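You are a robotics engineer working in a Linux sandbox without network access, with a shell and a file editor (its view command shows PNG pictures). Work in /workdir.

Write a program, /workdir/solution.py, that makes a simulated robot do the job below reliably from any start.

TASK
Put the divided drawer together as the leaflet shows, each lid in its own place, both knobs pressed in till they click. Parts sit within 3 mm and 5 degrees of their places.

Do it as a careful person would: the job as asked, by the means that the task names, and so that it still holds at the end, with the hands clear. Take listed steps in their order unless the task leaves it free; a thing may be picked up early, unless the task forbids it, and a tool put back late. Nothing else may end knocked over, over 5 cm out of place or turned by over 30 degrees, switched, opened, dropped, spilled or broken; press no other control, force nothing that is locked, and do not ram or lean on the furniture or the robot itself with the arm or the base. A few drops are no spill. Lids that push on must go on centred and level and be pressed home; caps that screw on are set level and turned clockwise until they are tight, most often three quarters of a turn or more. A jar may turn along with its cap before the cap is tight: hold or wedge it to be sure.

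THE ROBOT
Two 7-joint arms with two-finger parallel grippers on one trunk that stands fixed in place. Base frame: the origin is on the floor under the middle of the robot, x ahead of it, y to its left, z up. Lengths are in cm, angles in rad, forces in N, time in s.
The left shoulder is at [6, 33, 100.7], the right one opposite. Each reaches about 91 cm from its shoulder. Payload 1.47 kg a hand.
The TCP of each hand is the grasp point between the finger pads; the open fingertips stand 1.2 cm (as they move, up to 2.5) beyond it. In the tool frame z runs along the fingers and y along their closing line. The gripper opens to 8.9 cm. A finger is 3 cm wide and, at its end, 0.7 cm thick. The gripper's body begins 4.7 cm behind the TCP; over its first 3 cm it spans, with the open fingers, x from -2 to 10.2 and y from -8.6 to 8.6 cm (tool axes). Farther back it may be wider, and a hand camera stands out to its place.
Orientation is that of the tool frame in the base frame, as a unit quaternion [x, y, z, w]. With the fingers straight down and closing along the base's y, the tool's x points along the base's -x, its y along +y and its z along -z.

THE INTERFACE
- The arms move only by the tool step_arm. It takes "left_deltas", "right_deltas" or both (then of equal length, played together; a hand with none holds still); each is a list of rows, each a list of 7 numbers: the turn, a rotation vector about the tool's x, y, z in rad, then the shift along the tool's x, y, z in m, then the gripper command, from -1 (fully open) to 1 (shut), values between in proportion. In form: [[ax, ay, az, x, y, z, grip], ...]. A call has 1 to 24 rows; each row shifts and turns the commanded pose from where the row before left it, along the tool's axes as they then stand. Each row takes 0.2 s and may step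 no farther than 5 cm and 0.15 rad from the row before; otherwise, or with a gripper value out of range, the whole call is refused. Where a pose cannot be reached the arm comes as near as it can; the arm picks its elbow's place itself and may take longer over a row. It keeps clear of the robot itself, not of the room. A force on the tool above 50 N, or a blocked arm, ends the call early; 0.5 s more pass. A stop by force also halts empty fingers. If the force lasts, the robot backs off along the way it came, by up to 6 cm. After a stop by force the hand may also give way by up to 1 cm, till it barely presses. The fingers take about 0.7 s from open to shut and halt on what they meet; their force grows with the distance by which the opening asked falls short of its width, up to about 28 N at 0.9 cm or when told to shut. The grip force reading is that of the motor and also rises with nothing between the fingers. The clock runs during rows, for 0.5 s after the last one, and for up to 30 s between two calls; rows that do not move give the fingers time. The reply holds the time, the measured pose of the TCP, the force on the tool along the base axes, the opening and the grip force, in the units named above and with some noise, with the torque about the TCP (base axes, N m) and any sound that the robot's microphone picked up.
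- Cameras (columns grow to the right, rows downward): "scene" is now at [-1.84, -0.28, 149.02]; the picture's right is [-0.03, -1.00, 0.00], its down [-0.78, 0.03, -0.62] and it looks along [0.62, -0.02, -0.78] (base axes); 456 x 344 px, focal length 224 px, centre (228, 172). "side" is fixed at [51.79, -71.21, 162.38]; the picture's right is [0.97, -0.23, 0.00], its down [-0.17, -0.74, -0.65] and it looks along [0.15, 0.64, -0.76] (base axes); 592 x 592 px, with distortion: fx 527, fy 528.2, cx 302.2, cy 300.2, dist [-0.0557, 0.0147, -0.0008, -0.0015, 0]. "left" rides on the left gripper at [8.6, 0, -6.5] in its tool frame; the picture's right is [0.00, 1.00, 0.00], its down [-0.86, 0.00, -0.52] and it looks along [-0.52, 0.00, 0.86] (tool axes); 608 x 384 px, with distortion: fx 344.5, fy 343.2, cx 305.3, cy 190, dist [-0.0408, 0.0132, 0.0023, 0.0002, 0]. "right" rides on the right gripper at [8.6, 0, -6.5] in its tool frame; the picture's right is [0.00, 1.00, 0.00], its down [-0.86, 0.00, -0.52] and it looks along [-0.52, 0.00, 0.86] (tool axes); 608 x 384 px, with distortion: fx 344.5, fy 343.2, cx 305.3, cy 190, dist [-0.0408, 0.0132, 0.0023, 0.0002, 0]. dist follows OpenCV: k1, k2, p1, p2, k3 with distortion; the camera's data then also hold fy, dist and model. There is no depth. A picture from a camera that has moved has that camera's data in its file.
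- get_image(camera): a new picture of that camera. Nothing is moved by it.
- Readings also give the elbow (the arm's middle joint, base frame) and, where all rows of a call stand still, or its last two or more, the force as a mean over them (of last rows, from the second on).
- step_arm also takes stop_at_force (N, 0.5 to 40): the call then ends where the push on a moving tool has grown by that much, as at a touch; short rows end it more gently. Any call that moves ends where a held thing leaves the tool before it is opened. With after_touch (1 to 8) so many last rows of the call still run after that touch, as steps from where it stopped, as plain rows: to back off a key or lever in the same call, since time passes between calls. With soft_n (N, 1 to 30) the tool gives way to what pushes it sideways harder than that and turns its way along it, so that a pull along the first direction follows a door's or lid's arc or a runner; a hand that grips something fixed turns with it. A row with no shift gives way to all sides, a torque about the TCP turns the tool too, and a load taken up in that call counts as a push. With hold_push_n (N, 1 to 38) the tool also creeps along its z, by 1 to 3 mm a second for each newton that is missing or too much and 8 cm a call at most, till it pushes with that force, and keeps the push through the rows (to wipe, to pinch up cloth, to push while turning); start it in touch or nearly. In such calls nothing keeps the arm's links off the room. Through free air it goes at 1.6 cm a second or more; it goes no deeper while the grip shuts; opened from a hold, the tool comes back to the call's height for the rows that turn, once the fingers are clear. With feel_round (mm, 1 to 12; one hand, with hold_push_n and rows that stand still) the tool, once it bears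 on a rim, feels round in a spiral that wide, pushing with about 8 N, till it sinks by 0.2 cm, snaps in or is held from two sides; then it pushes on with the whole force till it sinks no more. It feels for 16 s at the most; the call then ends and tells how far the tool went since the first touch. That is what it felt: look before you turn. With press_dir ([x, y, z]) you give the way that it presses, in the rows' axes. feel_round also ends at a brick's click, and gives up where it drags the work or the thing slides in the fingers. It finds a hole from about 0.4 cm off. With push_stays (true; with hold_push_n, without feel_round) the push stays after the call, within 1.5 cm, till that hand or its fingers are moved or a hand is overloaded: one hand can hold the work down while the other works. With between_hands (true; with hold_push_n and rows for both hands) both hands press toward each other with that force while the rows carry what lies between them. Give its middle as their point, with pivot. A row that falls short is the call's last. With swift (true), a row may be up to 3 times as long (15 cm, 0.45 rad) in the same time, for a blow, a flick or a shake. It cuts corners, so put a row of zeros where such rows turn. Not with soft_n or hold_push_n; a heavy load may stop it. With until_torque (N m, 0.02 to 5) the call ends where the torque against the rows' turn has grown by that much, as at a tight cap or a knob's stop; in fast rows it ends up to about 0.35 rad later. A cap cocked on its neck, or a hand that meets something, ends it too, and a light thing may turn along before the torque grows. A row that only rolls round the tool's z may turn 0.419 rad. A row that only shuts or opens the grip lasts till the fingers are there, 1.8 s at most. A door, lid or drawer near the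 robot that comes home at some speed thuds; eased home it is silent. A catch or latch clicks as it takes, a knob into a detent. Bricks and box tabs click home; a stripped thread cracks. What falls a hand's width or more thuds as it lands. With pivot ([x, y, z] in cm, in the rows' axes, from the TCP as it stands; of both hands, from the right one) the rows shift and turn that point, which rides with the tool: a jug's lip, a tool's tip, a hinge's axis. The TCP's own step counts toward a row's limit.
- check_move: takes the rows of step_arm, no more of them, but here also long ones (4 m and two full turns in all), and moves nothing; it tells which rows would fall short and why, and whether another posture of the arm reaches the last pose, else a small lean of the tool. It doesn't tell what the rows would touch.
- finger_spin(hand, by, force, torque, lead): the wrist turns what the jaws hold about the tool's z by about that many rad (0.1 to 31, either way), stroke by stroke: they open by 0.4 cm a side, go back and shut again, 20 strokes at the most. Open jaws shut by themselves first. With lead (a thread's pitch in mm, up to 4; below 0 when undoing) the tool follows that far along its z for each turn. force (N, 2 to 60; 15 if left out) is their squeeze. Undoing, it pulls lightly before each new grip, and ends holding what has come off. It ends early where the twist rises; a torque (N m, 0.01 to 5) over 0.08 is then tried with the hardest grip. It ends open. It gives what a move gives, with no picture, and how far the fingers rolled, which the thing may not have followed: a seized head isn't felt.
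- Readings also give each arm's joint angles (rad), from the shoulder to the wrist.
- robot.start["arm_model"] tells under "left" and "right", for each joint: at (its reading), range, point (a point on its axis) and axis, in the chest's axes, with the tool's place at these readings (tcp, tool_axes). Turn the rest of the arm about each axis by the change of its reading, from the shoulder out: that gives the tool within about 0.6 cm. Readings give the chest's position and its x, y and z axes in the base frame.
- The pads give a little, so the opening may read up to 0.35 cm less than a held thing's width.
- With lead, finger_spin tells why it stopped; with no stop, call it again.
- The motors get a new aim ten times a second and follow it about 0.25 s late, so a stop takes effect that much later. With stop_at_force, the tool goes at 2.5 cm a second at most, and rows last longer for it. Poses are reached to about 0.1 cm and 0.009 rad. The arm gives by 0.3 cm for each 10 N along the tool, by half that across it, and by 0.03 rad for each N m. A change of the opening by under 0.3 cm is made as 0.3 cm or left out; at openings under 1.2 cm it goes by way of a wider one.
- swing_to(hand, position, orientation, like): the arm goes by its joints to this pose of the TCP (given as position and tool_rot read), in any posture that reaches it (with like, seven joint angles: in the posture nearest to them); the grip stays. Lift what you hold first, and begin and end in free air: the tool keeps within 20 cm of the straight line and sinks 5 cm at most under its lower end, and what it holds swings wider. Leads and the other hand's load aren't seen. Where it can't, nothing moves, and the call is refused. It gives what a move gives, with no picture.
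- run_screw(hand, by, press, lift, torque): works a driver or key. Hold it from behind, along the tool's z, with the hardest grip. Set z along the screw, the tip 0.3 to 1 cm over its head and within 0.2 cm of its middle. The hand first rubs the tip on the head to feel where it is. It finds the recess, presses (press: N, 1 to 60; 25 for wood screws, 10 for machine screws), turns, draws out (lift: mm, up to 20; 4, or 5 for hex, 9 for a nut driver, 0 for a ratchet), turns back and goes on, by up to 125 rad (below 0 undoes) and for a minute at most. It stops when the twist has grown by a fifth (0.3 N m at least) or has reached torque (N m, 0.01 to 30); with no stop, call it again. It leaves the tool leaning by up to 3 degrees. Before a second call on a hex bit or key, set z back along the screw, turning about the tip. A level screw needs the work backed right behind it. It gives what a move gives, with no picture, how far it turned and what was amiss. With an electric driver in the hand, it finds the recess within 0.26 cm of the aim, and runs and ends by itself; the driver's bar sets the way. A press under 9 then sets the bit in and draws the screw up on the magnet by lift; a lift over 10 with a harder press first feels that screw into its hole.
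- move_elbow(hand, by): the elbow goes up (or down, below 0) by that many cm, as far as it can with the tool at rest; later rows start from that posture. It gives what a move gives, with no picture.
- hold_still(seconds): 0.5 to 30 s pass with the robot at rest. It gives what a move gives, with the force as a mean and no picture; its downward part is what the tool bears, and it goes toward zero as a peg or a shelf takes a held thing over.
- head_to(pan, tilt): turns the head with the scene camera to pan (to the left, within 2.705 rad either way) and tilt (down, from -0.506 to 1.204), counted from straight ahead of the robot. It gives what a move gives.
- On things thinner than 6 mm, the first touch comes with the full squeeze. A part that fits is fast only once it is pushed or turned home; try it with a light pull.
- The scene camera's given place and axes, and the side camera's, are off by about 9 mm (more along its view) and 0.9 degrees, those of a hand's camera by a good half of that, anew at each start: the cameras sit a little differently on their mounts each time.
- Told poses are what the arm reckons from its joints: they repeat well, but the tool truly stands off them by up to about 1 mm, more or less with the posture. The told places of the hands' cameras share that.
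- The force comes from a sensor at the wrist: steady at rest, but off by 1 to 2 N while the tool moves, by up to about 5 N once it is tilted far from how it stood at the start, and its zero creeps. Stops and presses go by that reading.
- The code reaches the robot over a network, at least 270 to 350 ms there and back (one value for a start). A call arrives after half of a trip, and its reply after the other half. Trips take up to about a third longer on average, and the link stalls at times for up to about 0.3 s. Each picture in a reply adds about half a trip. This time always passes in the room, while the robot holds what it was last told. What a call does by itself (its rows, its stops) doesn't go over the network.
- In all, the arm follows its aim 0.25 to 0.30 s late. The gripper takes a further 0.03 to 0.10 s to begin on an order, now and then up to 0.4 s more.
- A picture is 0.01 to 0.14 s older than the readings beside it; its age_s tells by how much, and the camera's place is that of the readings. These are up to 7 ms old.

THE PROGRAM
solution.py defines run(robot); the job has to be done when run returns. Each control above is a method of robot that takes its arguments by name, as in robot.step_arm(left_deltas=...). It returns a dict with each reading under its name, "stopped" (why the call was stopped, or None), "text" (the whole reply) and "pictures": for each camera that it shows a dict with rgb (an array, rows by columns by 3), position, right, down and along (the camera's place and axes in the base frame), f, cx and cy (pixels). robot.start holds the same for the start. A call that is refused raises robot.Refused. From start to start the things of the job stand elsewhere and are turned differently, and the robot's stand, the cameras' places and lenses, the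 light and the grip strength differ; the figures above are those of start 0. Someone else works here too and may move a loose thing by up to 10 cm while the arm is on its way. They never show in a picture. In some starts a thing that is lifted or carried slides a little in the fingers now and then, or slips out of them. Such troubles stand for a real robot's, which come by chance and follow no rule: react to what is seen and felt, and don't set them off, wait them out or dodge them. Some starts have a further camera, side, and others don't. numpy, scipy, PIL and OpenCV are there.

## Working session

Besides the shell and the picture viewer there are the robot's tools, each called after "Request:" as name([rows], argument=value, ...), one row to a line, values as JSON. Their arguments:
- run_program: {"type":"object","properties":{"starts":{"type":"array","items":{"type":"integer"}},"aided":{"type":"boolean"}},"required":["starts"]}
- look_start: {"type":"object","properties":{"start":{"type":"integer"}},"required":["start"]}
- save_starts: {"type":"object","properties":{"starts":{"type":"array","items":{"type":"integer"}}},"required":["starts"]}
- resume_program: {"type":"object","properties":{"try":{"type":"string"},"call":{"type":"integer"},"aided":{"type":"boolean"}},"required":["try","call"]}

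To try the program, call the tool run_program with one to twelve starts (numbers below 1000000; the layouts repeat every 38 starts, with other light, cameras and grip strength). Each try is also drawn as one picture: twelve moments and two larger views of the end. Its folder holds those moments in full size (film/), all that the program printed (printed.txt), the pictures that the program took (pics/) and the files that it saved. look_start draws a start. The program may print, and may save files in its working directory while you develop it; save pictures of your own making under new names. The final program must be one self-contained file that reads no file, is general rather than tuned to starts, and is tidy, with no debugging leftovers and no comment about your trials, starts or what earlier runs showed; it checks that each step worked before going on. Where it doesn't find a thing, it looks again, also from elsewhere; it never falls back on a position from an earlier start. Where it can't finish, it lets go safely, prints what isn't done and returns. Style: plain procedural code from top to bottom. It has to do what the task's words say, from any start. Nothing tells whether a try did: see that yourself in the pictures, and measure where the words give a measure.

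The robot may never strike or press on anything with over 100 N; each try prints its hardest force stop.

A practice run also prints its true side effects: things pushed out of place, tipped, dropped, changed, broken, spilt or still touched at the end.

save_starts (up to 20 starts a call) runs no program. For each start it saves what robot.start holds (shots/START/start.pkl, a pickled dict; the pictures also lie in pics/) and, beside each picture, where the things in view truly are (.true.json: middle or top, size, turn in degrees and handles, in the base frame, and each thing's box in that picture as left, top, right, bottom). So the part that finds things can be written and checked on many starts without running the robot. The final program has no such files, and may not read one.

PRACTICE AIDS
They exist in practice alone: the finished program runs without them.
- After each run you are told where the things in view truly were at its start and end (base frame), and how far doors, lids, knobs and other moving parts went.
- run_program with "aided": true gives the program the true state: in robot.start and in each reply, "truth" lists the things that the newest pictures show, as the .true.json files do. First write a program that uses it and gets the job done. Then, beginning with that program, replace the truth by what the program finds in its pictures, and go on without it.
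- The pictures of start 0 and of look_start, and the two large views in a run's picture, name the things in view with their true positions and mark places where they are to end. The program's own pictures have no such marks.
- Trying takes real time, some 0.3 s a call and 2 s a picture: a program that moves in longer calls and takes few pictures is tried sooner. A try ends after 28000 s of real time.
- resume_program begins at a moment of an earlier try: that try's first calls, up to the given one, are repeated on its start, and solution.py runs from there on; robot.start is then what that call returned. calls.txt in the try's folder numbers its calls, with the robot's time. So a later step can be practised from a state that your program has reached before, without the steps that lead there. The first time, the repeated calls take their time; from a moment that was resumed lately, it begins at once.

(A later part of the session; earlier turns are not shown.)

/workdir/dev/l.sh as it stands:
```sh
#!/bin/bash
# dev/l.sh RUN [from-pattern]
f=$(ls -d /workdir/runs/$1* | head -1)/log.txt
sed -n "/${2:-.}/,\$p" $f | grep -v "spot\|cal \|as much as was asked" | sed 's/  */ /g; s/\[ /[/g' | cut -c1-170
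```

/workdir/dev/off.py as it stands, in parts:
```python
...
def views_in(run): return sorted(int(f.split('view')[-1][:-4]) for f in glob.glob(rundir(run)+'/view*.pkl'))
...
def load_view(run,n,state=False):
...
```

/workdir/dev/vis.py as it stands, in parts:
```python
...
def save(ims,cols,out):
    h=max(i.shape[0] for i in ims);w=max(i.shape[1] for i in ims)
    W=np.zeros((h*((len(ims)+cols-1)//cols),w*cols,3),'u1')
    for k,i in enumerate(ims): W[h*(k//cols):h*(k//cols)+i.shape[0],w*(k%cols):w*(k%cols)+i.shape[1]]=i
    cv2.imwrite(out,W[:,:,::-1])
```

Request:
run_program(starts=[200,201,202,203,204,205,207,208])

```text
start 200: the program ran to its end; ended at 1260 s after 595 calls; force stops 0; side effects: none; picture: runs/027_start200/film.png
truly, at the start (base frame, cm): drawer bottom middle [70.2, 1.9, 74.5], turned -99.0 degrees; left drawer side middle [62.7, 23.5, 78.1], turned -90.0 degrees; right drawer side middle [65.7, -21.5, 78.1], turned -90.0 degrees; drawer back middle [62.0, 37.0, 77.6], turned 0.0 degrees; oak drawer front middle [62.0, 42.0, 78.1], turned 0.0 degrees; long divider middle [62.0, 32.5, 76.6], turned 0.0 degrees; long divider middle [62.0, 28.0, 76.6], turned 0.0 degrees; short divider middle [65.0, -26.0, 76.6], turned 0.0 degrees; short divider middle [65.0, -30.5, 76.6], turned 0.0 degrees; short divider middle [65.0, -35.0, 76.6], turned 0.0 degrees; short divider middle [65.0, -39.5, 76.6], turned 0.0 degrees; walnut lid middle [47.9, -33.2, 75.3], turned -73.0 degrees; maple lid middle [71.8, -48.8, 75.3], turned -16.0 degrees; cherry lid middle [53.9, -46.8, 75.3], turned 152.0 degrees; walnut knob middle [48.1, -12.9, 76.9], turned -90.0 degrees; walnut knob middle [48.1, -18.1, 76.9], turned -90.0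 degrees
truly, at the end (base frame, cm): drawer bottom middle [61.8, 1.5, 74.5], turned -159.0 degrees; left drawer side middle [73.8, 7.1, 77.5], turned -159.0 degrees; right drawer side middle [48.2, 0.0, 77.5], turned -159.0 degrees; drawer back middle [63.7, -3.3, 78.0], turned -165.0 degrees; oak drawer front middle [57.7, 12.1, 77.5], turned -165.0 degrees; long divider middle [61.7, 1.8, 77.0], turned -165.0 degrees; long divider middle [59.8, 6.6, 77.0], turned -165.0 degrees; short divider middle [68.3, 6.3, 77.0], turned -69.0 degrees; short divider middle [54.8, -14.3, 76.6], turned 90.0 degrees; short divider middle [65.0, -35.0, 76.6], turned 0.0 degrees; short divider middle [65.0, -39.5, 76.6], turned 0.0 degrees; walnut lid middle [47.9, -33.2, 75.3], turned -73.0 degrees; maple lid middle [71.8, -48.8, 75.3], turned -16.0 degrees; cherry lid middle [53.9, -46.8, 75.3], turned 152.0 degrees; walnut knob middle [48.1, -12.9, 76.9], turned -90.0 degrees; walnut knob middle [48.1, -18.1, 76.9], turned -90.0 degrees
Not finished: the drawer was not found. Not in place: short divider 2, short divider 3, short divider 4, left knob, right knob, walnut lid, maple lid, cherry lid.

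start 201: the program ran to its end; ended at 525 s after 231 calls; force stops 0; side effects: none; picture: runs/027_start201/film.png
truly, at the start (base frame, cm): drawer bottom middle [67.6, -5.8, 74.5], turned 93.0 degrees; left drawer side middle [62.7, 23.5, 78.1], turned -90.0 degrees; right drawer side middle [65.7, -21.5, 78.1], turned -90.0 degrees; drawer back middle [62.0, 37.0, 77.6], turned 0.0 degrees; oak drawer front middle [62.0, 42.0, 78.1], turned 0.0 degrees; long divider middle [62.0, 32.5, 76.6], turned 0.0 degrees; long divider middle [62.0, 28.0, 76.6], turned 0.0 degrees; short divider middle [65.0, -26.0, 76.6], turned 0.0 degrees; short divider middle [65.0, -30.5, 76.6], turned 0.0 degrees; short divider middle [65.0, -35.0, 76.6], turned 0.0 degrees; short divider middle [65.0, -39.5, 76.6], turned 0.0 degrees; walnut lid middle [49.5, -35.0, 75.3], turned 11.0 degrees; maple lid middle [50.9, -44.7, 75.3], turned -121.0 degrees; cherry lid middle [48.6, -4.3, 75.3], turned -118.0 degrees; walnut knob middle [48.1, -12.9, 76.9], turned -90.0 degrees; walnut knob middle [48.1, -18.1, 76.9], turned -90.0 degrees
truly, at the end (base frame, cm): drawer bottom middle [53.5, 5.8, 74.5], turned 89.0 degrees; left drawer side middle [53.7, 19.2, 77.5], turned -91.0 degrees; right drawer side middle [53.9, -7.7, 77.5], turned -90.0 degrees; drawer back middle [59.4, 36.2, 76.5], turned -1.0 degrees; oak drawer front middle [62.0, 42.0, 78.1], turned 0.0 degrees; long divider middle [62.0, 32.4, 76.6], turned 0.0 degrees; long divider middle [62.0, 28.0, 76.6], turned 0.0 degrees; short divider middle [65.0, -26.0, 76.6], turned 0.0 degrees; short divider middle [65.0, -30.5, 76.6], turned 0.0 degrees; short divider middle [65.0, -35.0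, 76.6], turned 0.0 degrees; short divider middle [65.0, -39.5, 76.6], turned 0.0 degrees; walnut lid middle [49.5, -35.0, 75.3], turned 11.0 degrees; maple lid middle [50.9, -44.7, 75.3], turned -121.0 degrees; cherry lid middle [52.1, -25.9, 75.3], turned 180.0 degrees; walnut knob middle [48.1, -12.9, 76.9], turned -90.0 degrees; walnut knob middle [48.1, -18.1, 76.9], turned -90.0 degrees
Not finished: the back lies where it cannot be gripped. Not in place: long divider 1, long divider 2, back, front, short divider 1, short divider 2, short divider 3, short divider 4, left knob, right knob, walnut lid, maple lid, cherry lid.

start 202: the program ran to its end; ended at 699 s after 292 calls; force stops 0; side effects: none; picture: runs/027_start202/film.png
truly, at the start (base frame, cm): drawer bottom middle [54.3, 15.6, 74.5], turned 6.0 degrees; left drawer side middle [47.7, 28.5, 78.1], turned -90.0 degrees; right drawer side middle [50.7, -16.5, 78.1], turned -90.0 degrees; drawer back middle [47.0, 42.0, 77.6], turned 0.0 degrees; oak drawer front middle [47.0, 47.0, 78.1], turned 0.0 degrees; long divider middle [47.0, 37.5, 76.6], turned 0.0 degrees; long divider middle [47.0, 33.0, 76.6], turned 0.0 degrees; short divider middle [50.0, -21.0, 76.6], turned 0.0 degrees; short divider middle [50.0, -25.5, 76.6], turned 0.0 degrees; short divider middle [50.0, -30.0, 76.6], turned 0.0 degrees; short divider middle [50.0, -34.5, 76.6], turned 0.0 degrees; walnut lid middle [35.5, -25.6, 75.3], turned 115.0 degrees; maple lid middle [35.7, -39.1, 75.3], turned 173.0 degrees; cherry lid middle [45.9, -47.2, 75.3], turned 149.0 degrees; walnut knob middle [33.1, -7.9, 76.9], turned -90.0 degrees; walnut knob middle [33.1, -13.1, 76.9], turned -90.0 degrees
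truly, at the end (base frame, cm): drawer bottom middle [38.9, 10.2, 74.5], turned -89.0 degrees; left drawer side middle [38.7, 23.5, 77.5], turned -90.0 degrees; right drawer side middle [39.1, -3.2, 77.5], turned -89.0 degrees; drawer back middle [45.7, 40.2, 77.8], turned 0.0 degrees; oak drawer front middle [47.0, 47.0, 78.1], turned 0.0 degrees; long divider middle [47.0, 37.4, 76.6], turned 0.0 degrees; long divider middle [47.0, 33.0, 76.6], turned 0.0 degrees; short divider middle [50.0, -21.0, 76.6], turned 0.0 degrees; short divider middle [50.0, -25.5, 76.6], turned 0.0 degrees; short divider middle [50.0, -30.0, 76.6], turned 0.0 degrees; short divider middle [50.0, -34.5, 76.6], turned 0.0 degrees; walnut lid middle [35.5, -25.6, 75.3], turned 115.0 degrees; maple lid middle [35.7, -39.1, 75.3], turned 173.0 degrees; cherry lid middle [45.9, -47.2, 75.3], turned 149.0 degrees; walnut knob middle [33.1, -7.9, 76.9], turned -90.0 degrees; walnut knob middle [33.1, -13.1, 76.9], turned -90.0 degrees
Not finished: the back lies where it cannot be gripped. Not in place: long divider 1, long divider 2, back, front, short divider 1, short divider 2, short divider 3, short divider 4, left knob, right knob, walnut lid, maple lid, cherry lid.

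start 203: the program ran to its end; ended at 2241 s after 924 calls; force stops 0; side effects: none; picture: runs/027_start203/film.png
truly, at the start (base frame, cm): drawer bottom middle [76.3, 5.4, 74.5], turned -71.0 degrees; left drawer side middle [67.7, 28.5, 78.1], turned -90.0 degrees; right drawer side middle [70.7, -16.5, 78.1], turned -90.0 degrees; drawer back middle [67.0, 42.0, 77.6], turned 0.0 degrees; oak drawer front middle [67.0, 47.0, 78.1], turned 0.0 degrees; long divider middle [67.0, 37.5, 76.6], turned 0.0 degrees; long divider middle [67.0, 33.0, 76.6], turned 0.0 degrees; short divider middle [70.0, -21.0, 76.6], turned 0.0 degrees; short divider middle [70.0, -25.5, 76.6], turned 0.0 degrees; short divider middle [70.0, -30.0, 76.6], turned 0.0 degrees; short divider middle [70.0, -34.5, 76.6], turned 0.0 degrees; walnut lid middle [55.6, -31.8, 75.3], turned 154.0 degrees; maple lid middle [60.8, -43.0, 75.3], turned -98.0 degrees; cherry lid middle [59.3, 16.0, 75.3], turned -84.0 degrees; walnut knob middle [53.1, -7.9, 76.9], turned -90.0 degrees; walnut knob middle [53.1, -13.1, 76.9], turned -90.0 degrees
truly, at the end (base frame, cm): drawer bottom middle [58.0, 10.3, 74.5], turned -84.0 degrees; left drawer side middle [57.8, 24.1, 77.5], turned -82.0 degrees; right drawer side middle [64.6, -2.7, 77.5], turned -75.0 degrees; drawer back middle [68.4, 12.2, 77.5], turned -76.0 degrees; oak drawer front middle [48.1, -23.2, 77.5], turned 90.0 degrees; long divider middle [67.0, 37.5, 76.6], turned 0.0 degrees; long divider middle [67.0, 33.0, 76.6], turned 0.0 degrees; short divider middle [70.0, -21.0, 76.6], turned 0.0 degrees; short divider middle [70.0, -25.5, 76.6], turned 0.0 degrees; short divider middle [70.0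, -30.0, 76.6], turned 0.0 degrees; short divider middle [70.0, -34.5, 76.6], turned 0.0 degrees; walnut lid middle [55.6, -31.8, 75.3], turned 154.0 degrees; maple lid middle [60.8, -43.0, 75.3], turned -98.0 degrees; cherry lid middle [57.3, -21.1, 75.3], turned -90.0 degrees; walnut knob middle [53.1, -8.0, 76.9], turned -87.0 degrees; walnut knob middle [52.7, -12.9, 75.8], turned -77.0 degrees
Not finished: the front does not go down its grooves. Not in place: long divider 1, long divider 2, front, short divider 1, short divider 2, short divider 3, short divider 4, left knob, right knob, walnut lid, maple lid, cherry lid.

start 204: the program ran to its end; ended at 1981 s after 978 calls; force stops 0; side effects: none; picture: runs/027_start204/film.png
truly, at the start (base frame, cm): drawer bottom middle [62.6, 8.3, 74.5], turned 80.0 degrees; left drawer side middle [62.7, 28.5, 78.1], turned -90.0 degrees; right drawer side middle [65.7, -16.5, 78.1], turned -90.0 degrees; drawer back middle [62.0, 42.0, 77.6], turned 0.0 degrees; oak drawer front middle [62.0, 47.0, 78.1], turned 0.0 degrees; long divider middle [62.0, 37.5, 76.6], turned 0.0 degrees; long divider middle [62.0, 33.0, 76.6], turned 0.0 degrees; short divider middle [65.0, -21.0, 76.6], turned 0.0 degrees; short divider middle [65.0, -25.5, 76.6], turned 0.0 degrees; short divider middle [65.0, -30.0, 76.6], turned 0.0 degrees; short divider middle [65.0, -34.5, 76.6], turned 0.0 degrees; walnut lid middle [47.3, -24.8, 75.3], turned 8.0 degrees; maple lid middle [47.2, -44.9, 75.3], turned -38.0 degrees; cherry lid middle [50.6, -34.9, 75.3], turned 96.0 degrees; walnut knob middle [48.1, -7.9, 76.9], turned -90.0 degrees; walnut knob middle [48.1, -13.1, 76.9], turned -90.0 degrees
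truly, at the end (base frame, cm): drawer bottom middle [59.6, 10.4, 74.5], turned 89.0 degrees; left drawer side middle [60.1, 23.7, 77.5], turned -90.0 degrees; right drawer side middle [59.7, -2.9, 77.5], turned -90.0 degrees; drawer back middle [67.3, 10.3, 78.0], turned -91.0 degrees; oak drawer front middle [50.7, 10.4, 77.5], turned -91.0 degrees; long divider middle [61.8, 10.4, 77.0], turned -91.0 degrees; long divider middle [56.6, 10.4, 77.0], turned -91.0 degrees; short divider middle [59.3, 18.2, 77.0], turned 180.0 degrees; short divider middle [59.2, 13.0, 77.0], turned 180.0 degrees; short divider middle [59.2, 7.8, 77.0], turned 0.0 degrees; short divider middle [59.1, 2.6, 77.0], turned 0.0 degrees; walnut lid middle [59.3, 15.6, 79.6], turned 90.0 degrees; maple lid middle [59.2, 10.4, 79.6], turned -1.0 degrees; cherry lid middle [59.1, 5.2, 79.6], turned 90.0 degrees; walnut knob middle [49.0, 5.3, 77.8], turned -91.0 degrees; walnut knob middle [49.1, 15.7, 77.8], turned -91.0 degrees
The drawer is put together.

start 205: the program ran to its end; ended at 338 s after 150 calls; force stops 0; side effects: drawer lid walnut is still touched; picture: runs/027_start205/film.png
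truly, at the start (base frame, cm): drawer bottom middle [69.6, 3.7, 74.5], turned -95.0 degrees; left drawer side middle [62.7, 23.5, 78.1], turned -90.0 degrees; right drawer side middle [65.7, -21.5, 78.1], turned -90.0 degrees; drawer back middle [62.0, 37.0, 77.6], turned 0.0 degrees; oak drawer front middle [62.0, 42.0, 78.1], turned 0.0 degrees; long divider middle [62.0, 32.5, 76.6], turned 0.0 degrees; long divider middle [62.0, 28.0, 76.6], turned 0.0 degrees; short divider middle [65.0, -26.0, 76.6], turned 0.0 degrees; short divider middle [65.0, -30.5, 76.6], turned 0.0 degrees; short divider middle [65.0, -35.0, 76.6], turned 0.0 degrees; short divider middle [65.0, -39.5, 76.6], turned 0.0 degrees; walnut lid middle [46.2, -4.0, 75.3], turned -11.0 degrees; maple lid middle [63.4, -49.0, 75.3], turned -53.0 degrees; cherry lid middle [50.9, 4.0, 75.3], turned 153.0 degrees; walnut knob middle [48.1, -12.9, 76.9], turned -90.0 degrees; walnut knob middle [48.1, -18.1, 76.9], turned -90.0 degrees
truly, at the end (base frame, cm): drawer bottom middle [69.6, 3.7, 74.5], turned -95.0 degrees; left drawer side middle [62.7, 23.5, 78.1], turned -90.0 degrees; right drawer side middle [65.7, -21.5, 78.1], turned -90.0 degrees; drawer back middle [62.0, 37.0, 77.6], turned 0.0 degrees; oak drawer front middle [62.0, 42.0, 78.1], turned 0.0 degrees; long divider middle [62.0, 32.5, 76.6], turned 0.0 degrees; long divider middle [62.0, 28.0, 76.6], turned 0.0 degrees; short divider middle [65.0, -26.0, 76.6], turned 0.0 degrees; short divider middle [65.0, -30.5, 76.6], turned 0.0 degrees; short divider middle [65.0, -35.0, 76.6], turned 0.0 degrees; short divider middle [65.0, -39.5, 76.6], turned 0.0 degrees; walnut lid middle [16.9, 0.5, 7.1], turned -89.0 degrees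; maple lid middle [63.4, -49.0, 75.3], turned -53.0 degrees; cherry lid middle [50.9, 4.0, 75.3], turned 153.0 degrees; walnut knob middle [48.1, -12.9, 76.9], turned -90.0 degrees; walnut knob middle [48.1, -18.1, 76.9], turned -90.0 degrees
Not finished: the walnut lid lies where it cannot be gripped. Not in place: left side, long divider 1, long divider 2, back, front, right side, short divider 1, short divider 2, short divider 3, short divider 4, left knob, right knob, walnut lid, maple lid, cherry lid.

start 207: the program ran to its end; ended at 1024 s after 429 calls; force stops 0; side effects: drawer front on the floor; picture: runs/027_start207/film.png
truly, at the start (base frame, cm): drawer bottom middle [55.5, 11.8, 74.5], turned -72.0 degrees; left drawer side middle [57.7, 38.5, 78.1], turned -90.0 degrees; right drawer side middle [60.7, -6.5, 78.1], turned -90.0 degrees; drawer back middle [57.0, 52.0, 77.6], turned 0.0 degrees; oak drawer front middle [57.0, 57.0, 78.1], turned 0.0 degrees; long divider middle [57.0, 47.5, 76.6], turned 0.0 degrees; long divider middle [57.0, 43.0, 76.6], turned 0.0 degrees; short divider middle [60.0, -11.0, 76.6], turned 0.0 degrees; short divider middle [60.0, -15.5, 76.6], turned 0.0 degrees; short divider middle [60.0, -20.0, 76.6], turned 0.0 degrees; short divider middle [60.0, -24.5, 76.6], turned 0.0 degrees; walnut lid middle [47.4, -18.4, 75.3], turned 173.0 degrees; maple lid middle [61.9, -38.6, 75.3], turned -11.0 degrees; cherry lid middle [40.3, -11.8, 75.3], turned -95.0 degrees; walnut knob middle [43.1, 2.1, 76.9], turned -90.0 degrees; walnut knob middle [43.1, -3.1, 76.9], turned -90.0 degrees
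truly, at the end (base frame, cm): drawer bottom middle [48.2, 20.2, 74.5], turned -90.0 degrees; left drawer side middle [48.2, 33.5, 77.5], turned -90.0 degrees; right drawer side middle [48.3, 6.9, 77.5], turned -90.0 degrees; drawer back middle [55.6, 20.1, 78.0], turned -90.0 degrees; oak drawer front middle [-5.9, 66.1, 0.9], turned 160.0 degrees; long divider middle [56.9, 47.1, 77.4], turned -3.0 degrees; long divider middle [56.9, 43.0, 76.6], turned 0.0 degrees; short divider middle [60.0, -11.0, 76.6], turned 0.0 degrees; short divider middle [60.0, -15.5, 76.6], turned 0.0 degrees; short divider middle [60.0, -20.0, 76.6], turned 0.0 degrees; short divider middle [60.0, -24.5, 76.6], turned 0.0 degrees; walnut lid middle [47.4, -18.4, 75.3], turned 173.0 degrees; maple lid middle [61.9, -38.6, 75.3], turned -11.0 degrees; cherry lid middle [40.3, -11.8, 75.3], turned -95.0 degrees; walnut knob middle [43.1, 2.1, 76.9], turned -90.0 degrees; walnut knob middle [43.1, -3.1, 76.9], turned -90.0 degrees
Not finished: the front was not found. Not in place: long divider 1, long divider 2, front, short divider 1, short divider 2, short divider 3, short divider 4, left knob, right knob, walnut lid, maple lid, cherry lid.

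start 208: the program ran to its end; ended at 577 s after 244 calls; force stops 0; side effects: none; picture: runs/027_start208/film.png
truly, at the start (base frame, cm): drawer bottom middle [59.6, 7.5, 74.5], turned 155.0 degrees; left drawer side middle [62.7, 23.5, 78.1], turned -90.0 degrees; right drawer side middle [65.7, -21.5, 78.1], turned -90.0 degrees; drawer back middle [62.0, 37.0, 77.6], turned 0.0 degrees; oak drawer front middle [62.0, 42.0, 78.1], turned 0.0 degrees; long divider middle [62.0, 32.5, 76.6], turned 0.0 degrees; long divider middle [62.0, 28.0, 76.6], turned 0.0 degrees; short divider middle [65.0, -26.0, 76.6], turned 0.0 degrees; short divider middle [65.0, -30.5, 76.6], turned 0.0 degrees; short divider middle [65.0, -35.0, 76.6], turned 0.0 degrees; short divider middle [65.0, -39.5, 76.6], turned 0.0 degrees; walnut lid middle [68.2, -53.6, 75.3], turned 86.0 degrees; maple lid middle [48.6, -38.3, 75.3], turned 24.0 degrees; cherry lid middle [50.8, -25.9, 75.3], turned -156.0 degrees; walnut knob middle [48.1, -12.9, 76.9], turned -90.0 degrees; walnut knob middle [48.1, -18.1, 76.9], turned -90.0 degrees
truly, at the end (base frame, cm): drawer bottom middle [53.8, 5.4, 74.5], turned 91.0 degrees; left drawer side middle [53.7, 18.6, 77.5], turned -89.0 degrees; right drawer side middle [53.8, -8.1, 77.5], turned -89.0 degrees; drawer back middle [62.2, 39.4, 78.8], turned 0.0 degrees; oak drawer front middle [62.0, 42.2, 78.2], turned 0.0 degrees; long divider middle [62.0, 32.5, 76.6], turned 0.0 degrees; long divider middle [62.0, 28.0, 76.6], turned 0.0 degrees; short divider middle [65.0, -26.0, 76.6], turned 0.0 degrees; short divider middle [65.0, -30.5, 76.6], turned 0.0 degrees; short divider middle [65.0, -35.0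, 76.6], turned 0.0 degrees; short divider middle [65.0, -39.5, 76.6], turned 0.0 degrees; walnut lid middle [68.2, -53.6, 75.3], turned 86.0 degrees; maple lid middle [48.6, -38.3, 75.3], turned 24.0 degrees; cherry lid middle [50.8, -25.9, 75.3], turned -156.0 degrees; walnut knob middle [48.1, -12.9, 76.9], turned -90.0 degrees; walnut knob middle [48.1, -18.1, 76.9], turned -90.0 degrees
Not finished: the back lies where it cannot be gripped. Not in place: long divider 1, long divider 2, back, front, short divider 1, short divider 2, short divider 3, short divider 4, left knob, right knob, walnut lid, maple lid, cherry lid.
```

```bash
cd /workdir; for s in 200 201 202 203 204 205 207 208; do echo == $s; dev/l.sh 027_start$s | grep "DROPP\|FOUND\|SETBACK\|STAND\|HAND\|PUT DOWN\|seen \|SLID" | uniq -f1 | cut -c1-125 | awk '!seen[substr($0,index($0," "),30)]++' | head -32; done
```

```text
== 200
[101] DROPPED left side [61.98 23.6 77.001 0.114 -0.04 0.229]
[102] SETBACK the left side does not come free
[104] PUT DOWN left side left [53.409 47.485 74. 0. 0. 0. ]
[105] SETBACK the left arm was stopped: stopped in row 2 (left hand): the held thing left the tool; the commanded pose is now
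[116] FOUND left side [52.465 37.138 81.208 -75.883 -0.819 0.513] from [53.432 47.317 84.019 -0.229 -0.154 -0.115]
[116] STAND UP left side left 7.456 7.0 [5.821 -1.688 3.5 -89.751 -7.852 7.852]
[126] HAND OVER left [52.909 0. 93. -15.539 57.991 -140.001] [5.827 -1.709 3.5 -89.745 -7.95 7.95 ] [-0.498 -0. 6.989 0. 180.
[131] seen [-0.062 -0.17 0.117 0.93 0.53 1.285] 0.603
[141] PUT DOWN left side right [62.409 -12.515 74. 0. 0. 180. ]
[247] SLID back [0.03 0.02 -0.686 -0.002 0.078 -0.134]
[484] DROPPED short divider 2 [46.924 3.674 82.6 -0.117 -0.027 0.916]
[485] SETBACK the right arm was stopped: the held thing left the tool
[495] SETBACK the drawer was not found
[585] PUT DOWN short divider 2 right [54.909 -20.015 74. 0. 0. 90. ]
== 201
[67] DROPPED cherry lid [51.989 -25.89 77.195 -0.123 0.065 -0.045]
[68] SETBACK the right arm was stopped: the held thing left the tool
[112] DROPPED left side [62.056 23.394 77.027 -0.458 -0.135 -0.23 ]
[113] SETBACK the left side does not come free
[115] PUT DOWN left side left [53.48 47.494 74. 0. 0. 0. ]
[163] DROPPED right side [52.554 -8.503 76.161 0.112 -0.072 -0.79 ]
[170] PUT DOWN right side right [62.48 -12.506 74. 0. 0. 0. ]
[215] DROPPED back [60.21 31.686 82.6 -0.013 0.223 147.951]
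[216] SETBACK the left arm was stopped: the held thing left the tool
[227] FOUND back [59.444 39.11 76.582 -0.924 -126.93 126.613] from [60.237 31.666 82.62 -0.013 0.377 147.951]
[227] SETBACK the back lies where it cannot be gripped
== 202
[136] DROPPED left side [39.343 29.111 82.562 -0.116 -0.058 0.458]
[137] SETBACK the left arm was stopped: the held thing left the tool
[148] FOUND left side [45.524 28.665 77.083 102.852 -0.616 -0.234] from [39.341 29.111 82.573 -0.116 0.057 0.458]
[148] STAND UP left side right 4.727 7.0 [3.9 0.947 3.5 90. 0. 0. ]
[161] HAND OVER right [37.983 0. 93. 21.697 52.382 126.462] [3.992 0.993 3.5 90. 0.137 0.137] [-2.003 -0. 6.989 0. 180. 0. ] 
[166] seen [-0.055 0.015 0.021 1.048 0.57 -0.013] 0.839
[176] PUT DOWN left side left [47.483 -7.47 74. 0. 0. 0. ]
[225] DROPPED right side [38.246 -4.126 75.097 -0.135 -0.091 0.714]
[226] SETBACK the right arm was stopped: the held thing left the tool
[232] PUT DOWN right side right [47.483 -7.47 74. 0. 0. 0. ]
[277] DROPPED back [45.5 37.647 82.583 0.105 0.415 154.345]
[288] FOUND back [45.766 42.813 76.47 0.163 93.429 -153.628] from [45.49 37.607 82.563 0.105 0.415 154.345]
[288] SETBACK the back lies where it cannot be gripped
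== 203
[81] DROPPED cherry lid [58.381 0.594 83.971 -0.013 -0.479 3.56 ]
[82] SETBACK the right arm was stopped: the held thing left the tool
[174] DROPPED left side [57.641 24.408 79.385 -0.229 0.196 0.925]
[175] SETBACK the left arm was stopped: the held thing left the tool
[186] FOUND left side [56.885 23.678 76.004 -89.159 -4.025 -12.294] from [57.641 24.418 79.385 -0.229 0.196 0.925]
[186] STAND UP left side left 4.904 7.0 [3.9 -1.447 3.5 -90. -0. -0. ]
[197] HAND OVER left [58.09 -8. 93. -8.36 63.501 -153.306] [3.924 -1.416 3.5 -90. 0.233 -0.233] [-2.066 -0. 6.989 0. 180. 0. 
[202] seen [-0.026 -0.034 -0.017 0.235 -0.171 0.091] 0.84
[213] PUT DOWN left side right [67.59 -7.602 74. 0. 0. 180. ]
[263] DROPPED right side [58.114 -3.977 74.996 0.002 0.243 1.143]
[270] PUT DOWN right side right [67.59 -7.602 74. 0. 0. 0. ]
[317] DROPPED back [61.995 20.271 82.623 0.233 0.024 90.89 ]
[335] SLID back [-0.013 -0.005 -0.579 0.001 -0.033 0.014]
[339] SETBACK the drawer is not where it was
[351] SETBACK the left side does not sit in its place
[357] PUT DOWN back left [61.59 52.398 74. 0. 0. 180. ]
[371] FOUND left side [57.72 24.092 74.469 33.518 0.187 1.199] from [58.339 22.14 75.604 1.277 -2.673 0.262]
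[371] STAND UP left side left 3.217 1.1 [0.7 0. 6.189 180. 0. 0. ]
[382] PUT DOWN left side left [49.59 35.898 74. 0. 0. 90. ]
[464] SLID back [-0.007 -0.003 -1.146 0.001 -0.049 0.03 ]
[468] SLID back [0.012 0.033 -0.488 -0.003 0.039 0.089]
[480] SETBACK the back does not sit in its place
[500] FOUND back [65.871 19.558 79.608 16.298 -16.032 89.76 ] from [66.158 9.821 74.701 -1.806 0.558 90.478]
[500] STAND UP back left 2.284 1.1 [0.117 -0. 5.181 -0. -172. -0. ]
[591] SETBACK the front does not go down its grooves
[595] PUT DOWN front left [63.09 52.398 74. 0. 0. 0. ]
[665] SETBACK the front does not sit in its place
[677] SETBACK the drawer was not found
[705] FOUND front [49.921 -1.006 73.96 0.066 -0.556 -88.015] from [50.938 9.904 75.671 -2.739 0.937 -83.854]
[741] PUT DOWN front right [48.09 -22.602 74. 0. 0. 90. ]
== 204
[135] SLID back [0.003 -0.019 -0.441 -0.003 0.046 0.054]
[181] DROPPED front [61.917 46.885 76.893 -0.229 0.175 0.115]
[182] SETBACK the front does not come free
[192] FOUND front [62.63 46.919 74.612 0.15 -0.091 0.104] from [61.92 46.885 76.882 -0.229 0.06 0.115]
[192] STAND UP front left 0.435 1.8 [0. 0. 6.2 180. 0. 0. ]
[202] PUT DOWN front left [58. 52.495 74. 0. 0. 0. ]
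[272] DROPPED long divider 1 [54.532 29.67 82.619 -0.332 -0.185 -44.517]
[273] SETBACK the left arm was stopped: the held thing left the tool
[283] FOUND long divider 1 [55.48 30.265 75.967 0.125 -0.021 -36.837] from [54.572 29.66 82.639 -0.332 -0.185 -44.411]
[283] STAND UP long divider 1 left 0.392 0.6 [0. 0. 3.167 180. 0. 0. ]
[293] PUT DOWN long divider 1 left [56.5 50.995 74. 0. 0. 0. ]
[397] DROPPED short divider 1 [59.399 5.403 82.57 0.23 -0.014 0.458]
[398] SETBACK the right arm was stopped: the held thing left the tool
[408] FOUND short divider 1 [60.158 -0.043 81.109 -88.908 -17.544 -16.634] from [59.319 5.347 82.55 -0.228 -0.014 0.459]
[408] STAND UP short divider 1 left 5.273 4.0 [4.8 -1.239 2. -90. -0. -0. ]
[418] HAND OVER left [53. 0. 93. -15.539 57.991 -140.001] [4.83 -1.246 2. -90. -0.054 0.054] [-1.173 -0. 3.967 0. 180. 0. ] 1
[423] seen [0.055 -0.145 0.001 0.398 0.103 0.736] 0.751
[433] PUT DOWN short divider 1 right [55. -15.005 74. 0. 0. 90. ]
[517] DROPPED short divider 2 [59.996 -2.526 82.542 -0.115 -0.012 -0. ]
[529] FOUND short divider 2 [60.703 -7.624 74.311 -89.762 -1.655 1.178] from [59.976 -2.49 82.552 -0. -0.012 -0. ]
[529] STAND UP short divider 2 left 6.951 4.0 [4.8 -2.239 2. -90. -0. -0. ]
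[547] seen [0.059 -0.212 -0.003 -0.364 0.052 0.416] 0.811
[557] PUT DOWN short divider 2 right [55. -15.005 74. 0. 0. 90. ]
[763] DROPPED maple lid [47.047 -44.843 82.53 -0.004 -0.006 51.651]
[813] DROPPED walnut lid [47.105 -24.922 82.533 -0.024 -0.158 8.131]
== 205
[68] DROPPED walnut lid [48.265 -15.126 83.967 0.33 -0.321 39.542]
[69] SETBACK the right arm was stopped: the held thing left the tool
[132] SETBACK the walnut lid was not found
[146] FOUND walnut lid [41.24 -5.911 76.733 66.599 66.773 70.416] from [48.274 -15.116 83.977 0.33 -0.321 39.581]
[146] SETBACK the walnut lid lies where it cannot be gripped
== 207
[100] SLID left side [0. 0.014 -0.518 0.003 -0.058 0.002]
[125] DROPPED right side [47.498 5.676 82.629 -0.1 0.064 0.213]
[126] SETBACK the left arm was stopped: the held thing left the tool
[137] FOUND right side [47.176 11.357 75.587 89.855 0.705 1.008] from [47.488 5.726 82.619 -0.1 0.064 0.213]
[137] STAND UP right side right 4.934 7.0 [3.9 1.447 3.5 90. 0. 0. ]
[150] HAND OVER right [48.03 0. 93. 21.697 52.382 126.462] [3.868 1.374 3.5 90. 0.002 0.002] [-2.132 -0. 6.989 0. 180. 0. ] 1
[155] seen [0.016 0.052 0.005 1.278 0.328 0.333] 0.575
[165] PUT DOWN right side left [57.53 2.486 74. 0. 0. 0. ]
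[213] DROPPED back [54.661 45.315 82.718 -0.03 0.356 141.716]
[224] FOUND back [55.432 47.061 78.573 0.023 0.002 153.57 ] from [54.671 45.335 82.698 -0.03 0.357 141.825]
[224] STAND UP back left 1.199 1.1 [-0. -0. 5.189 0. 180. 0. ]
[234] PUT DOWN back left [51.53 62.486 74. 0. 0. 0. ]
[306] DROPPED front [44.209 43.444 82.596 0.186 -0.209 -64.266]
[324] SETBACK the front was not found
== 208
[101] DROPPED left side [59.407 23.721 82.664 -0.458 0.134 0.001]
[102] SETBACK the left arm was stopped: the held thing left the tool
[112] FOUND left side [61.672 20.834 75.504 89.644 3.283 -6.261] from [59.417 23.721 82.664 -0.458 0.134 0.001]
[112] STAND UP left side left 4.601 7.0 [-2.5 1.447 3.5 90. 0. 0. ]
[123] HAND OVER left [52.974 0. 93. 43.946 11.775 28.428] [-2.504 1.485 3.5 90. -0.149 -0.149] [3.49 0. 6.989 180. 0. 0. ] 23
[135] FOUND left side [61.49 21.576 76.054 93.766 2.287 -7.99 ] from [61.188 20.063 85.791 87.766 3.437 -3.969]
[135] STAND UP left side left 4.862 7.0 [-2.5 1.447 3.5 90. 0. 0. ]
[150] seen [0.025 -0.121 -0.021 -2.231 0.21 0.249] 0.862
[160] PUT DOWN left side right [62.474 -12.423 74. 0. 0. 0. ]
[240] FOUND back [62.108 37.72 76.223 -0.16 -50.733 -172.686] from [61.066 34.17 82.666 0.441 0.975 163.558]
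[240] SETBACK the back lies where it cannot be gripped
```

```bash
cd /workdir; for d in runs/0[12]*; do [ -f $d/log.txt ] && awk -v d=$(basename $d) '/gripped/{g=$1} /PUT |aside|STAND/{p=$3" "$4} /DROPPED/{h=$1} /SETBACK.*left the tool.*commanded|SLID/{print d, p, "grip",g, "at",$1, $2,$(NF-3)}' $d/log.txt; done | sed 's/[][]//g' | awk '{print $1,$2,$3,$5,$7-$5,$8}' | column -c 160; dev/l.sh 027_start208 | sed -n '/HAND OVER/,/FOUND/p' | head -8
```

```text
[123] HAND OVER left [52.974 0. 93. 43.946 11.775 28.428] [-2.504 1.485 3.5 90. -0.149 -0.149] [3.49 0. 6.989 180. 0. 0. ] 23.154 6.575
[124] STOP step_arm stopped in row 4 (left hand): the held thing left the tool; the commanded pose is now the measured one
[124] SETBACK the left arm was stopped: stopped in row 4 (left hand): the held thing left the tool; the commanded pose is now the measured one
[135] fallen? 0.82 0.961 533 -0.021 [61.49 21.576 76.054 93.766 2.287 -7.99 ]
[135] fallen? 0.135 0.097 586 0.134 [61.523 20.469 74.507 3.257 -0.113 -1.391]
[135] fallen? 0.136 0.122 609 -0.091 [61.453 20.694 75.231 6.587 0.469 -1.519]
[135] fallen? 0.2 0.186 624 0.091 [61.254 21.036 75.833 9.463 2.662 -4.092]
[135] fallen? 0.15 0.194 960 5.0 [61.423 19.853 86.685 93.891 1.765 -5.895]bash: column: command not found
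```

```bash
cd /workdir; cat dev/vis.py | head -40; sed -n 12,60p dev/off.py
```

```text
import glob,pickle,time
for f in sorted(glob.glob('/workdir/src/*.py')): exec(compile(open(f).read(),f,'exec'))
np.set_printoptions(precision=3, suppress=True, linewidth=170)
def tw(T): t=to_twist(T); return np.r_[t[:3],np.degrees(t[3:])]
def draw(view,targets,things,scale=2,crop=None,matches=None):
    im=cv2.resize(view['rgb'],None,fx=scale,fy=scale,interpolation=cv2.INTER_CUBIC)
    for e in match(view,targets,things,3):
        mis,_=match_rows(e,{}); ok=((np.abs(mis)<1.0)&(e['weights']>0.1)).any(1)
        px=project(view,apply(seen_place(view,e['thing']),e['thing']['model']['points'][e['index']]))
        for p,o in zip(px,ok): cv2.circle(im,tuple(int(x) for x in np.round(((p+0.5)*scale-0.5)*16)),14,(0,255,0) if o else (255,0,255),-1,cv2.LINE_AA,4)
    if crop: im=im[int(crop[1]*scale):int(crop[3]*scale),int(crop[0]*scale):int(crop[2]*scale)]
    return im
def save(ims,cols,out):
    h=max(i.shape[0] for i in ims);w=max(i.shape[1] for i in ims)
    W=np.zeros((h*((len(ims)+cols-1)//cols),w*cols,3),'u1')
    for k,i in enumerate(ims): W[h*(k//cols):h*(k//cols)+i.shape[0],w*(k%cols):w*(k%cols)+i.shape[1]]=i
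    cv2.imwrite(out,W[:,:,::-1])
    for h,T in hands.items():
        r[h+'_position']=T[:3,3]; r[h+'_tool_rot']=Rotation.from_matrix(T[:3,:3]).as_quat(); r[h+'_gripper_width']=8.88
    if op: r[op[0]+'_gripper_width']=op[1]
    job.reading=r
def load_view(run,n,state=False):
    d=pickle.load(open(rundir(run)+f'/view{n:03d}.pkl','rb')); h=d['hand']
    f=[g[:-5] for g in sorted(glob.glob(rundir(run)+f'/pics/*_{h}.json')) if np.abs(np.array(json.load(open(g))['position'])-d['told'][:3,3]).max()<1e-3]
    f=f[min(len(f)-1,sum(1 for m in views_in(run) if m<n and len(f)>1 and np.abs(pickle.load(open(rundir(run)+f'/view{m:03d}.pkl','rb'))['told'][:3,3]-d['told'][:3,3]).max()<1e-3))]
    pic=json.load(open(f+'.json')); pic['rgb']=np.array(Image.open(f+'.png').convert('RGB'))
    set_hands(d['hands'],(h,d['opening']))
    if state:
        job.things={}; job.mounts[h]['T']=d['mount']
        for name,(T,p) in d['things'].items():
            m=None
            if 'rack' in name:
                half,slots=RACKS[name.split()[0]]; m=rack_model([(y,thickness(model_for(k))) for k,y,_ in slots],half)
            add(name,T,p,m)
        for t in job.things.values():
            if t['parent'] and t['parent'] not in HANDS: t['parent']=job.things[t['parent']]
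    v=make_view(pic,job.mounts[h],d['hands'],h,[body('fingers',gripper_at(d['opening'])['fingers'],np.eye(4),h)])
    v['hands']=d['hands']
    if state and 'error' in d: v['error']['T']=d['error']
    return v
def overlay(run,ns,cols=2,scale=1.2,out='/workdir/v/a.png'):
    ims=[]
    for n in ns:
        v=load_view(run,n,True); T=list(job.things.values()); im=draw(v,T,T,scale); cv2.putText(im,str(n),(4,16),0,.6,(255,255,0),2); ims.append(im)
    save(ims,cols,out)
```

```bash
cd /workdir; for d in runs/0[12]*; do [ -f $d/log.txt ] && awk -v d=$(basename $d) '/gripped/{g=$1} /PUT |aside|STAND/{p=$3} /SETBACK.*left the tool.*commanded|SLID/{gsub(/[][]/,"",g); a=$1; gsub(/[][]/,"",a); printf "%s:%s+%d%s ", substr(d,1,3) substr(d,10), p, a-g, ($2=="SLID"?"":"OUT")}' $d/log.txt; done; echo
cat > /tmp/v.py <<'EOF'
exec(open('/workdir/dev/off.py').read())
ims=[]
for run,n in (('027_start201',227),('027_start202',288),('027_start208',240)):
    vs=[m for m in views_in(run) if m<=n][-3:]
    for m in vs[:2]: ims.append(load_view(run,m,True)['rgb'])
save(ims,2,'/workdir/v/a.png')
EOF
python3 /tmp/v.py
```

```text
02338:+84OUT 02338:+121OUT 02338:right+4 02338:right+6 02338:back+4 02338:front+4 02338:long+32 02338:short+6 02338:short+8 02338:short+10 02338:short+14 02338:short+16 02338:short+29 02338:short+31 02338:short+35 02338:short+37 02338:short+64 02338:short+68 02338:short+108 02338:short+143 02338:short+145 02338:short+147 02338:short+149 02338:short+151 02338:short+4 02338:short+8 02338:short+10 02338:short+14 02338:short+16 02338:short+18 02338:short+27 02338:short+29 02338:short+33 02338:short+35 02338:short+39 02338:short+41 02338:short+52 02338:short+54 02338:short+56 02338:short+60 02338:short+62 02338:short+64 02338:short+75 02338:short+77 02338:short+79 02338:short+83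 02338:short+85 02338:short+96 02338:short+100 02338:short+102 02338:short+106 02338:short+108 02338:short+120 02338:short+122 02338:short+126 02338:short+128 02338:short+130 02338:short+132 02350:back+4 02350:back+8 02350:back+10 02350:back+14 02350:front+6 02354:cherry+2OUT 02354:right+4 02354:front+6 02354:short+6 02354:short+6 02354:short+8 024106:short+164 024110:short+3OUT 02476:back+6 02484:back+4 02492:short+6 02496:short+4 02496:short+4 02496:short+10 025114:short+4 025117:left+4 025117:short+6 025117:short+3OUT 025119:short+6 025122:short+4 025127:long+4 025127:short+4 025130:back+4 025133:short+6 025139:left+7 025139:front+3OUT 025147:front+25 025147:front+29 025147:front+38 027200:DOWN+6OUT 027200:back+8 027203:back+23 027203:back+42 027203:back+46 027204:back+4 027207:left+7 027208:UP+3OUT 027208:back+3OUT 
```

View /workdir/v/a.png

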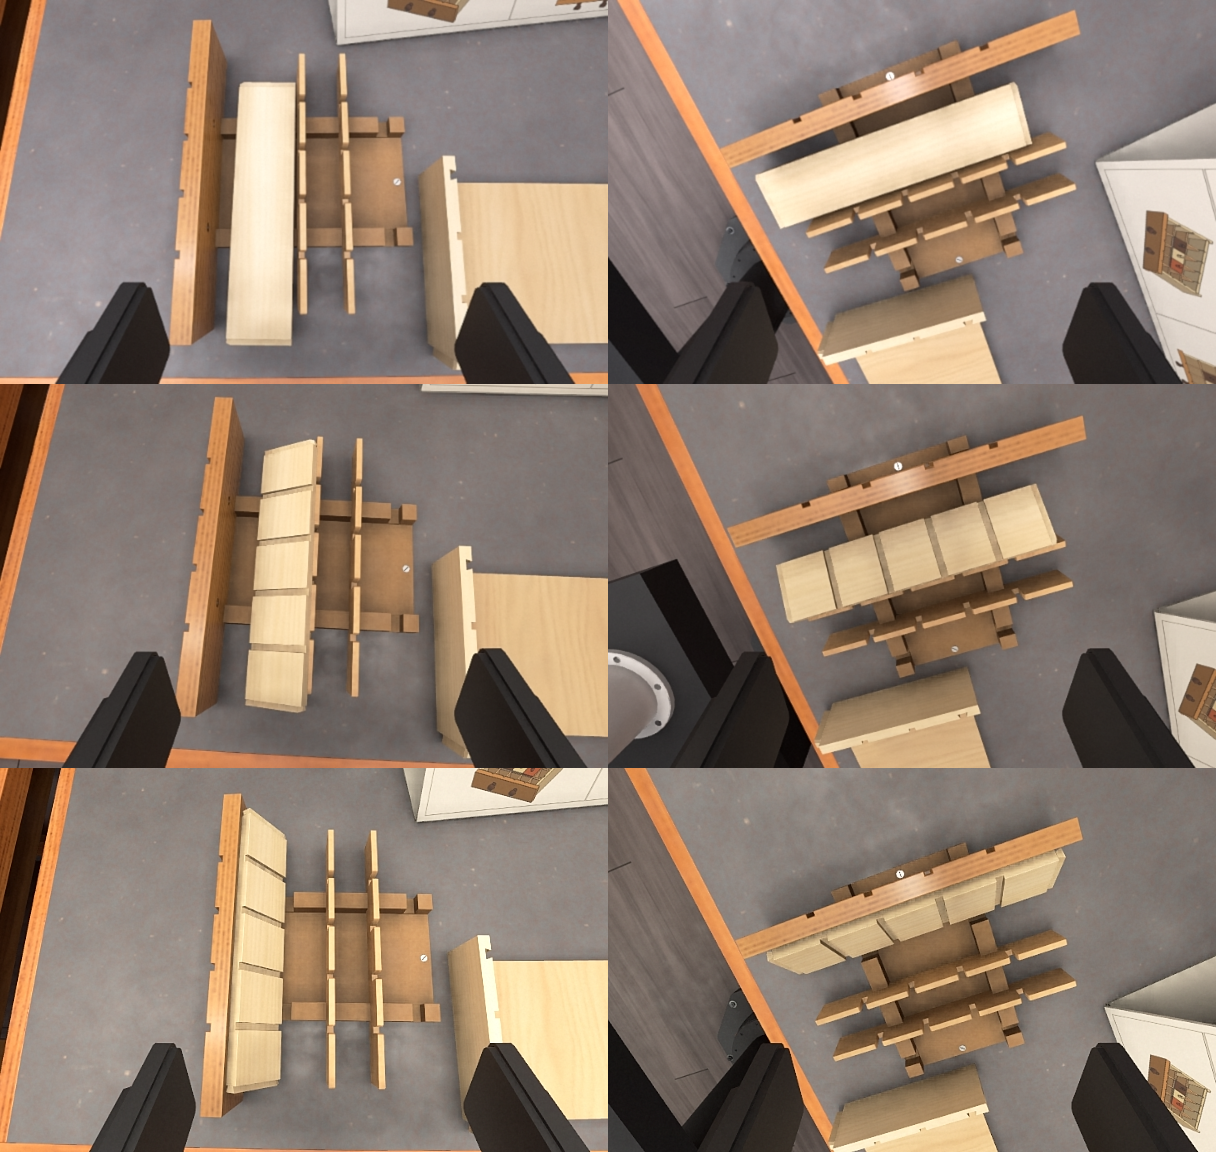

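```bash
cd /workdir; dev/l.sh 027_start204 | grep "knob\|wiggle\|pushed" | cut -c1-120 | head -24; dev/l.sh 027_start203 "^.38[0-9]" | grep -v "fallen?\|gripped\|first\|in hand\| tail " | awk '{n=substr($1,2)+0} n<600' | cut -c1-150 | awk '/step/{c++; if(c%3) next} {print}' | head -70
```

```text
[882] PUT left knob right 1.37 [-0.245 0. 1.378 179.753 -0. 9.42 ] [-11.65 -5.2 3.85 0. 0. 0. ]
[888] take left knob right [-0.034 0.118 -0.026 -0.061 0.009 -0.409] 0.691 0.606 55
[902] knob -1.3 [0. 0.07] [-1.256 -0.042 0.02 ] [-0.09 -0.03 0.11]
[903] knob -1.1 [-0.001 0.073] [-1.135 0.037 0.12 ] [-0.09 0.031 -0.04 ]
[904] knob -0.9 [0. 0.072] [-0.935 -0.032 0.099] [-1.09 1.041 1.447]
[905] knob -0.7 [0.031 0.116] [-0.615 0.034 0.048] [-0.208 0.05 0.391]
[906] knob -0.5 [0.033 0.127] [-0.548 0.004 0.078] [-0.323 -0.005 -0.879]
[908] wiggle 1.817
[909] pushed [-2.825 0.009 -1.451]
[914] inspect left knob [-0.16 0.01 0. ] [-0.16 0.03 0. ] 0.895 19 0.895 [59.063 10.391 0.413]
[926] PUT right knob right 1.426 [-0.245 0. 1.378 179.753 -0. 9.42 ] [-11.65 5.2 3.85 0. 0. 0. ]
[932] take right knob right [-0.07 -0.035 0.004 -0.011 -0.047 -0.365] 0.762 0.703 63
[946] knob -1.3 [0. 0.07] [-1.318 -0.003 0.047] [-0.1 0.001 0.061]
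[947] knob -1.1 [0. 0.072] [-1.078 -0.002 0.136] [0.08 -0.011 0.03 ]
[948] knob -0.9 [-0. 0.073] [-0.937 0.015 0.145] [-1.893 -0.325 1.93 ]
[950] knob -0.9 [-0.019 0.181] [-0.897 0.036 0.205] [0.07 -0.061 0.05 ]
[951] knob -0.7 [-0.02 0.183] [-0.675 -0.066 0.205] [0.001 0.08 -0.03 ]
[952] knob -0.5 [-0.018 0.182] [-0.554 0.033 0.154] [-0.446 -0.127 1.002]
[954] wiggle 4.103
[955] pushed [-1.232 0.926 -3.702]
[960] inspect right knob [-0.32 0. -0.01] [-0.32 0.02 0.01] 0.913 23 0.879 [59.322 10.404 -0.09 ]
[382] PUT DOWN left side left [49.59 35.898 74. 0. 0. 90. ]
[385] down left side [-0.044 -0.092 -0.014 -0.162 0.08 -0.405] [-0.6 0.2 0.7 -9. -1. -4. ]
[388] PUT left side left 0.708 [0.7 0. 6.189 180. 0. 0. ] [-0.55 13.25 0. 0. 0. 0. ]
[393] take left side left [0.06 0.005 0.027 -0.01 -0.003 -0.073] 0.937 0.811 159
[402] sight 0.638 [-0.186 0.338 -0.005 0.191 -0.059 -0.253] held [-0.059 -0.009 -0.003 0. 0.003 0. ] 0.889
[406] on table [-0.013 -0.837 -0.01 -0.162 0.167 -0.116] [-0.5 0. 0.7 4. 6. -4. ]
[407] slid [-0.055 0.023 -0.001 -0.161 0.052 -0.116] [-0.38 -0.17 0.19 7. 15. -6. ]
[412] inspect left side [-0.23 0.06 0.03] [-0.23 -0. 0.09] 0.786 322 0.831 [58.66 10.322 0.919]
[412] CHECKPOINT s1 cpu 83.103 robot time 990.2
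[412] PUT back left 0.568 [-0. -0. 5.189 0. 180. 0. ] [7.5 0. 1. 0. 0. 90. ]
[417] take back left [-0.823 -0.035 -0.009 0.013 0.001 -0.06 ] 0.696 0.426 161
[428] sight 0.875 [-0.014 -0.145 0.026 0.111 -0.018 -0.051] held [0.048 -0. 0.007 0.001 0.002 0.007] 0.377
[461] over [-0.094 -0.034 5.014 0.003 0.509 -0.154]
[464] SLID back [-0.007 -0.003 -1.146 0.001 -0.049 0.03 ]
[468] SLID back [0.012 0.033 -0.488 -0.003 0.039 0.089]
[471] step [-0.039 -0.078 -0.11 -0.164 0.024 -0.154] [-0.29 -0.01 1.85 29. -3. 1. ]
[476] inspect back [-0.47 0.24 1.29] [-0.61 -0.1 2.39] 0.407 428 0.632 [58.642 10.022 0.84 ]
[478] inspect back [0.38 0.11 0.22] [0.25 -0.06 -0.89] 0.198 668 0.589 [58.649 10.06 0.917]
[480] inspect back [0.26 0.04 0.12] [0.13 -0.04 -0.77] 0.208 899 0.617 [58.636 9.992 0.879]
[480] SETBACK the back does not sit in its place
[486] find drawer 0.709 [-0.132 0.077 -0.12 -0.137 -0.136 0.68 ] 0.605
[488] inspect left side [-0.17 0.06 -0.01] [-0.17 0.05 0.03] 0.775 276 0.641 [58.629 10.317 0.9 ]
[492] inspect right side [-0.02 -0.02 0.17] [-0.02 0.06 0.17] 0.874 278 0.64 [58.773 10.158 0.834]
[500] FOUND back [65.871 19.558 79.608 16.298 -16.032 89.76 ] from [66.158 9.821 74.701 -1.806 0.558 90.478]
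[500] STAND UP back left 2.284 1.1 [0.117 -0. 5.181 -0. -172. -0. ]
[503] take back left [-0.005 -0.075 -0.003 -0.797 -0.25 -0.068] 0.952 0.863 146
[510] PUT DOWN back left [61.59 52.398 74. 0. 0. 180. ]
[513] down back [-0.126 -0.052 -0.026 0. 0.143 -0. ] [-0.6 0.2 -0.5 -2. -18. -3. ]
[516] PUT back left 0.568 [-0. -0. 5.189 0. 180. 0. ] [7.5 0. 1. 0. 0. 90. ]
[521] take back left [0.031 0.003 -0.006 0.015 -0.003 0.031] 0.946 0.753 166
[532] sight 0.867 [-0.118 0.129 0.062 -0.286 0.155 0.039] held [-0. 0.005 -0.001 0.001 -0.008 0.014] 0.86
[549] over [-0.005 -0.011 5.024 0.244 0.182 0.058]
[561] inspect back [0. 0.02 -0.15] [0.04 0.05 0.13] 0.951 327 0.843 [58.641 10.253 0.764]
[561] CHECKPOINT s2 cpu 94.462 robot time 1306.3
[561] PUT front left 0.509 [0. 0. 6.2 180. 0. 0. ] [-8.95 0. 0. 0. 0. -90. ]
[566] take front left [0.148 0.036 0.075 0.088 0.143 -0.611] 0.604 0.359 154
[577] sight 0.845 [-0.235 -0.048 -0.034 0.023 0.088 0.071] held [-0.045 0.002 -0.012 -0. 0.031 0.021] 0.652
[580] over [-0.078 -0.04 6.583 0.242 0.088 -0.275]
[583] bears 13.625
[585] step [0.019 -0.012 6.213 0.233 -0.723 -0.437] [-0.89 1.36 3.64 -39. -1. -5. ]
[585] bears 10.71
[586] bears 12.955
[587] bears 12.452
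[588] step [-0.046 -0.013 6.143 0.399 -0.4 -0.274] [-0.25 0.76 1.68 -22. -4. 2. ]
[588] bears 13.106
[589] bears 11.983
[591] SETBACK the front does not go down its grooves
[595] find drawer 0.722 [0.352 -0.128 -0.06 -0.102 -0.078 0.612] 0.836
[595] PUT DOWN front left [63.09 52.398 74. 0. 0. 0. ]
```

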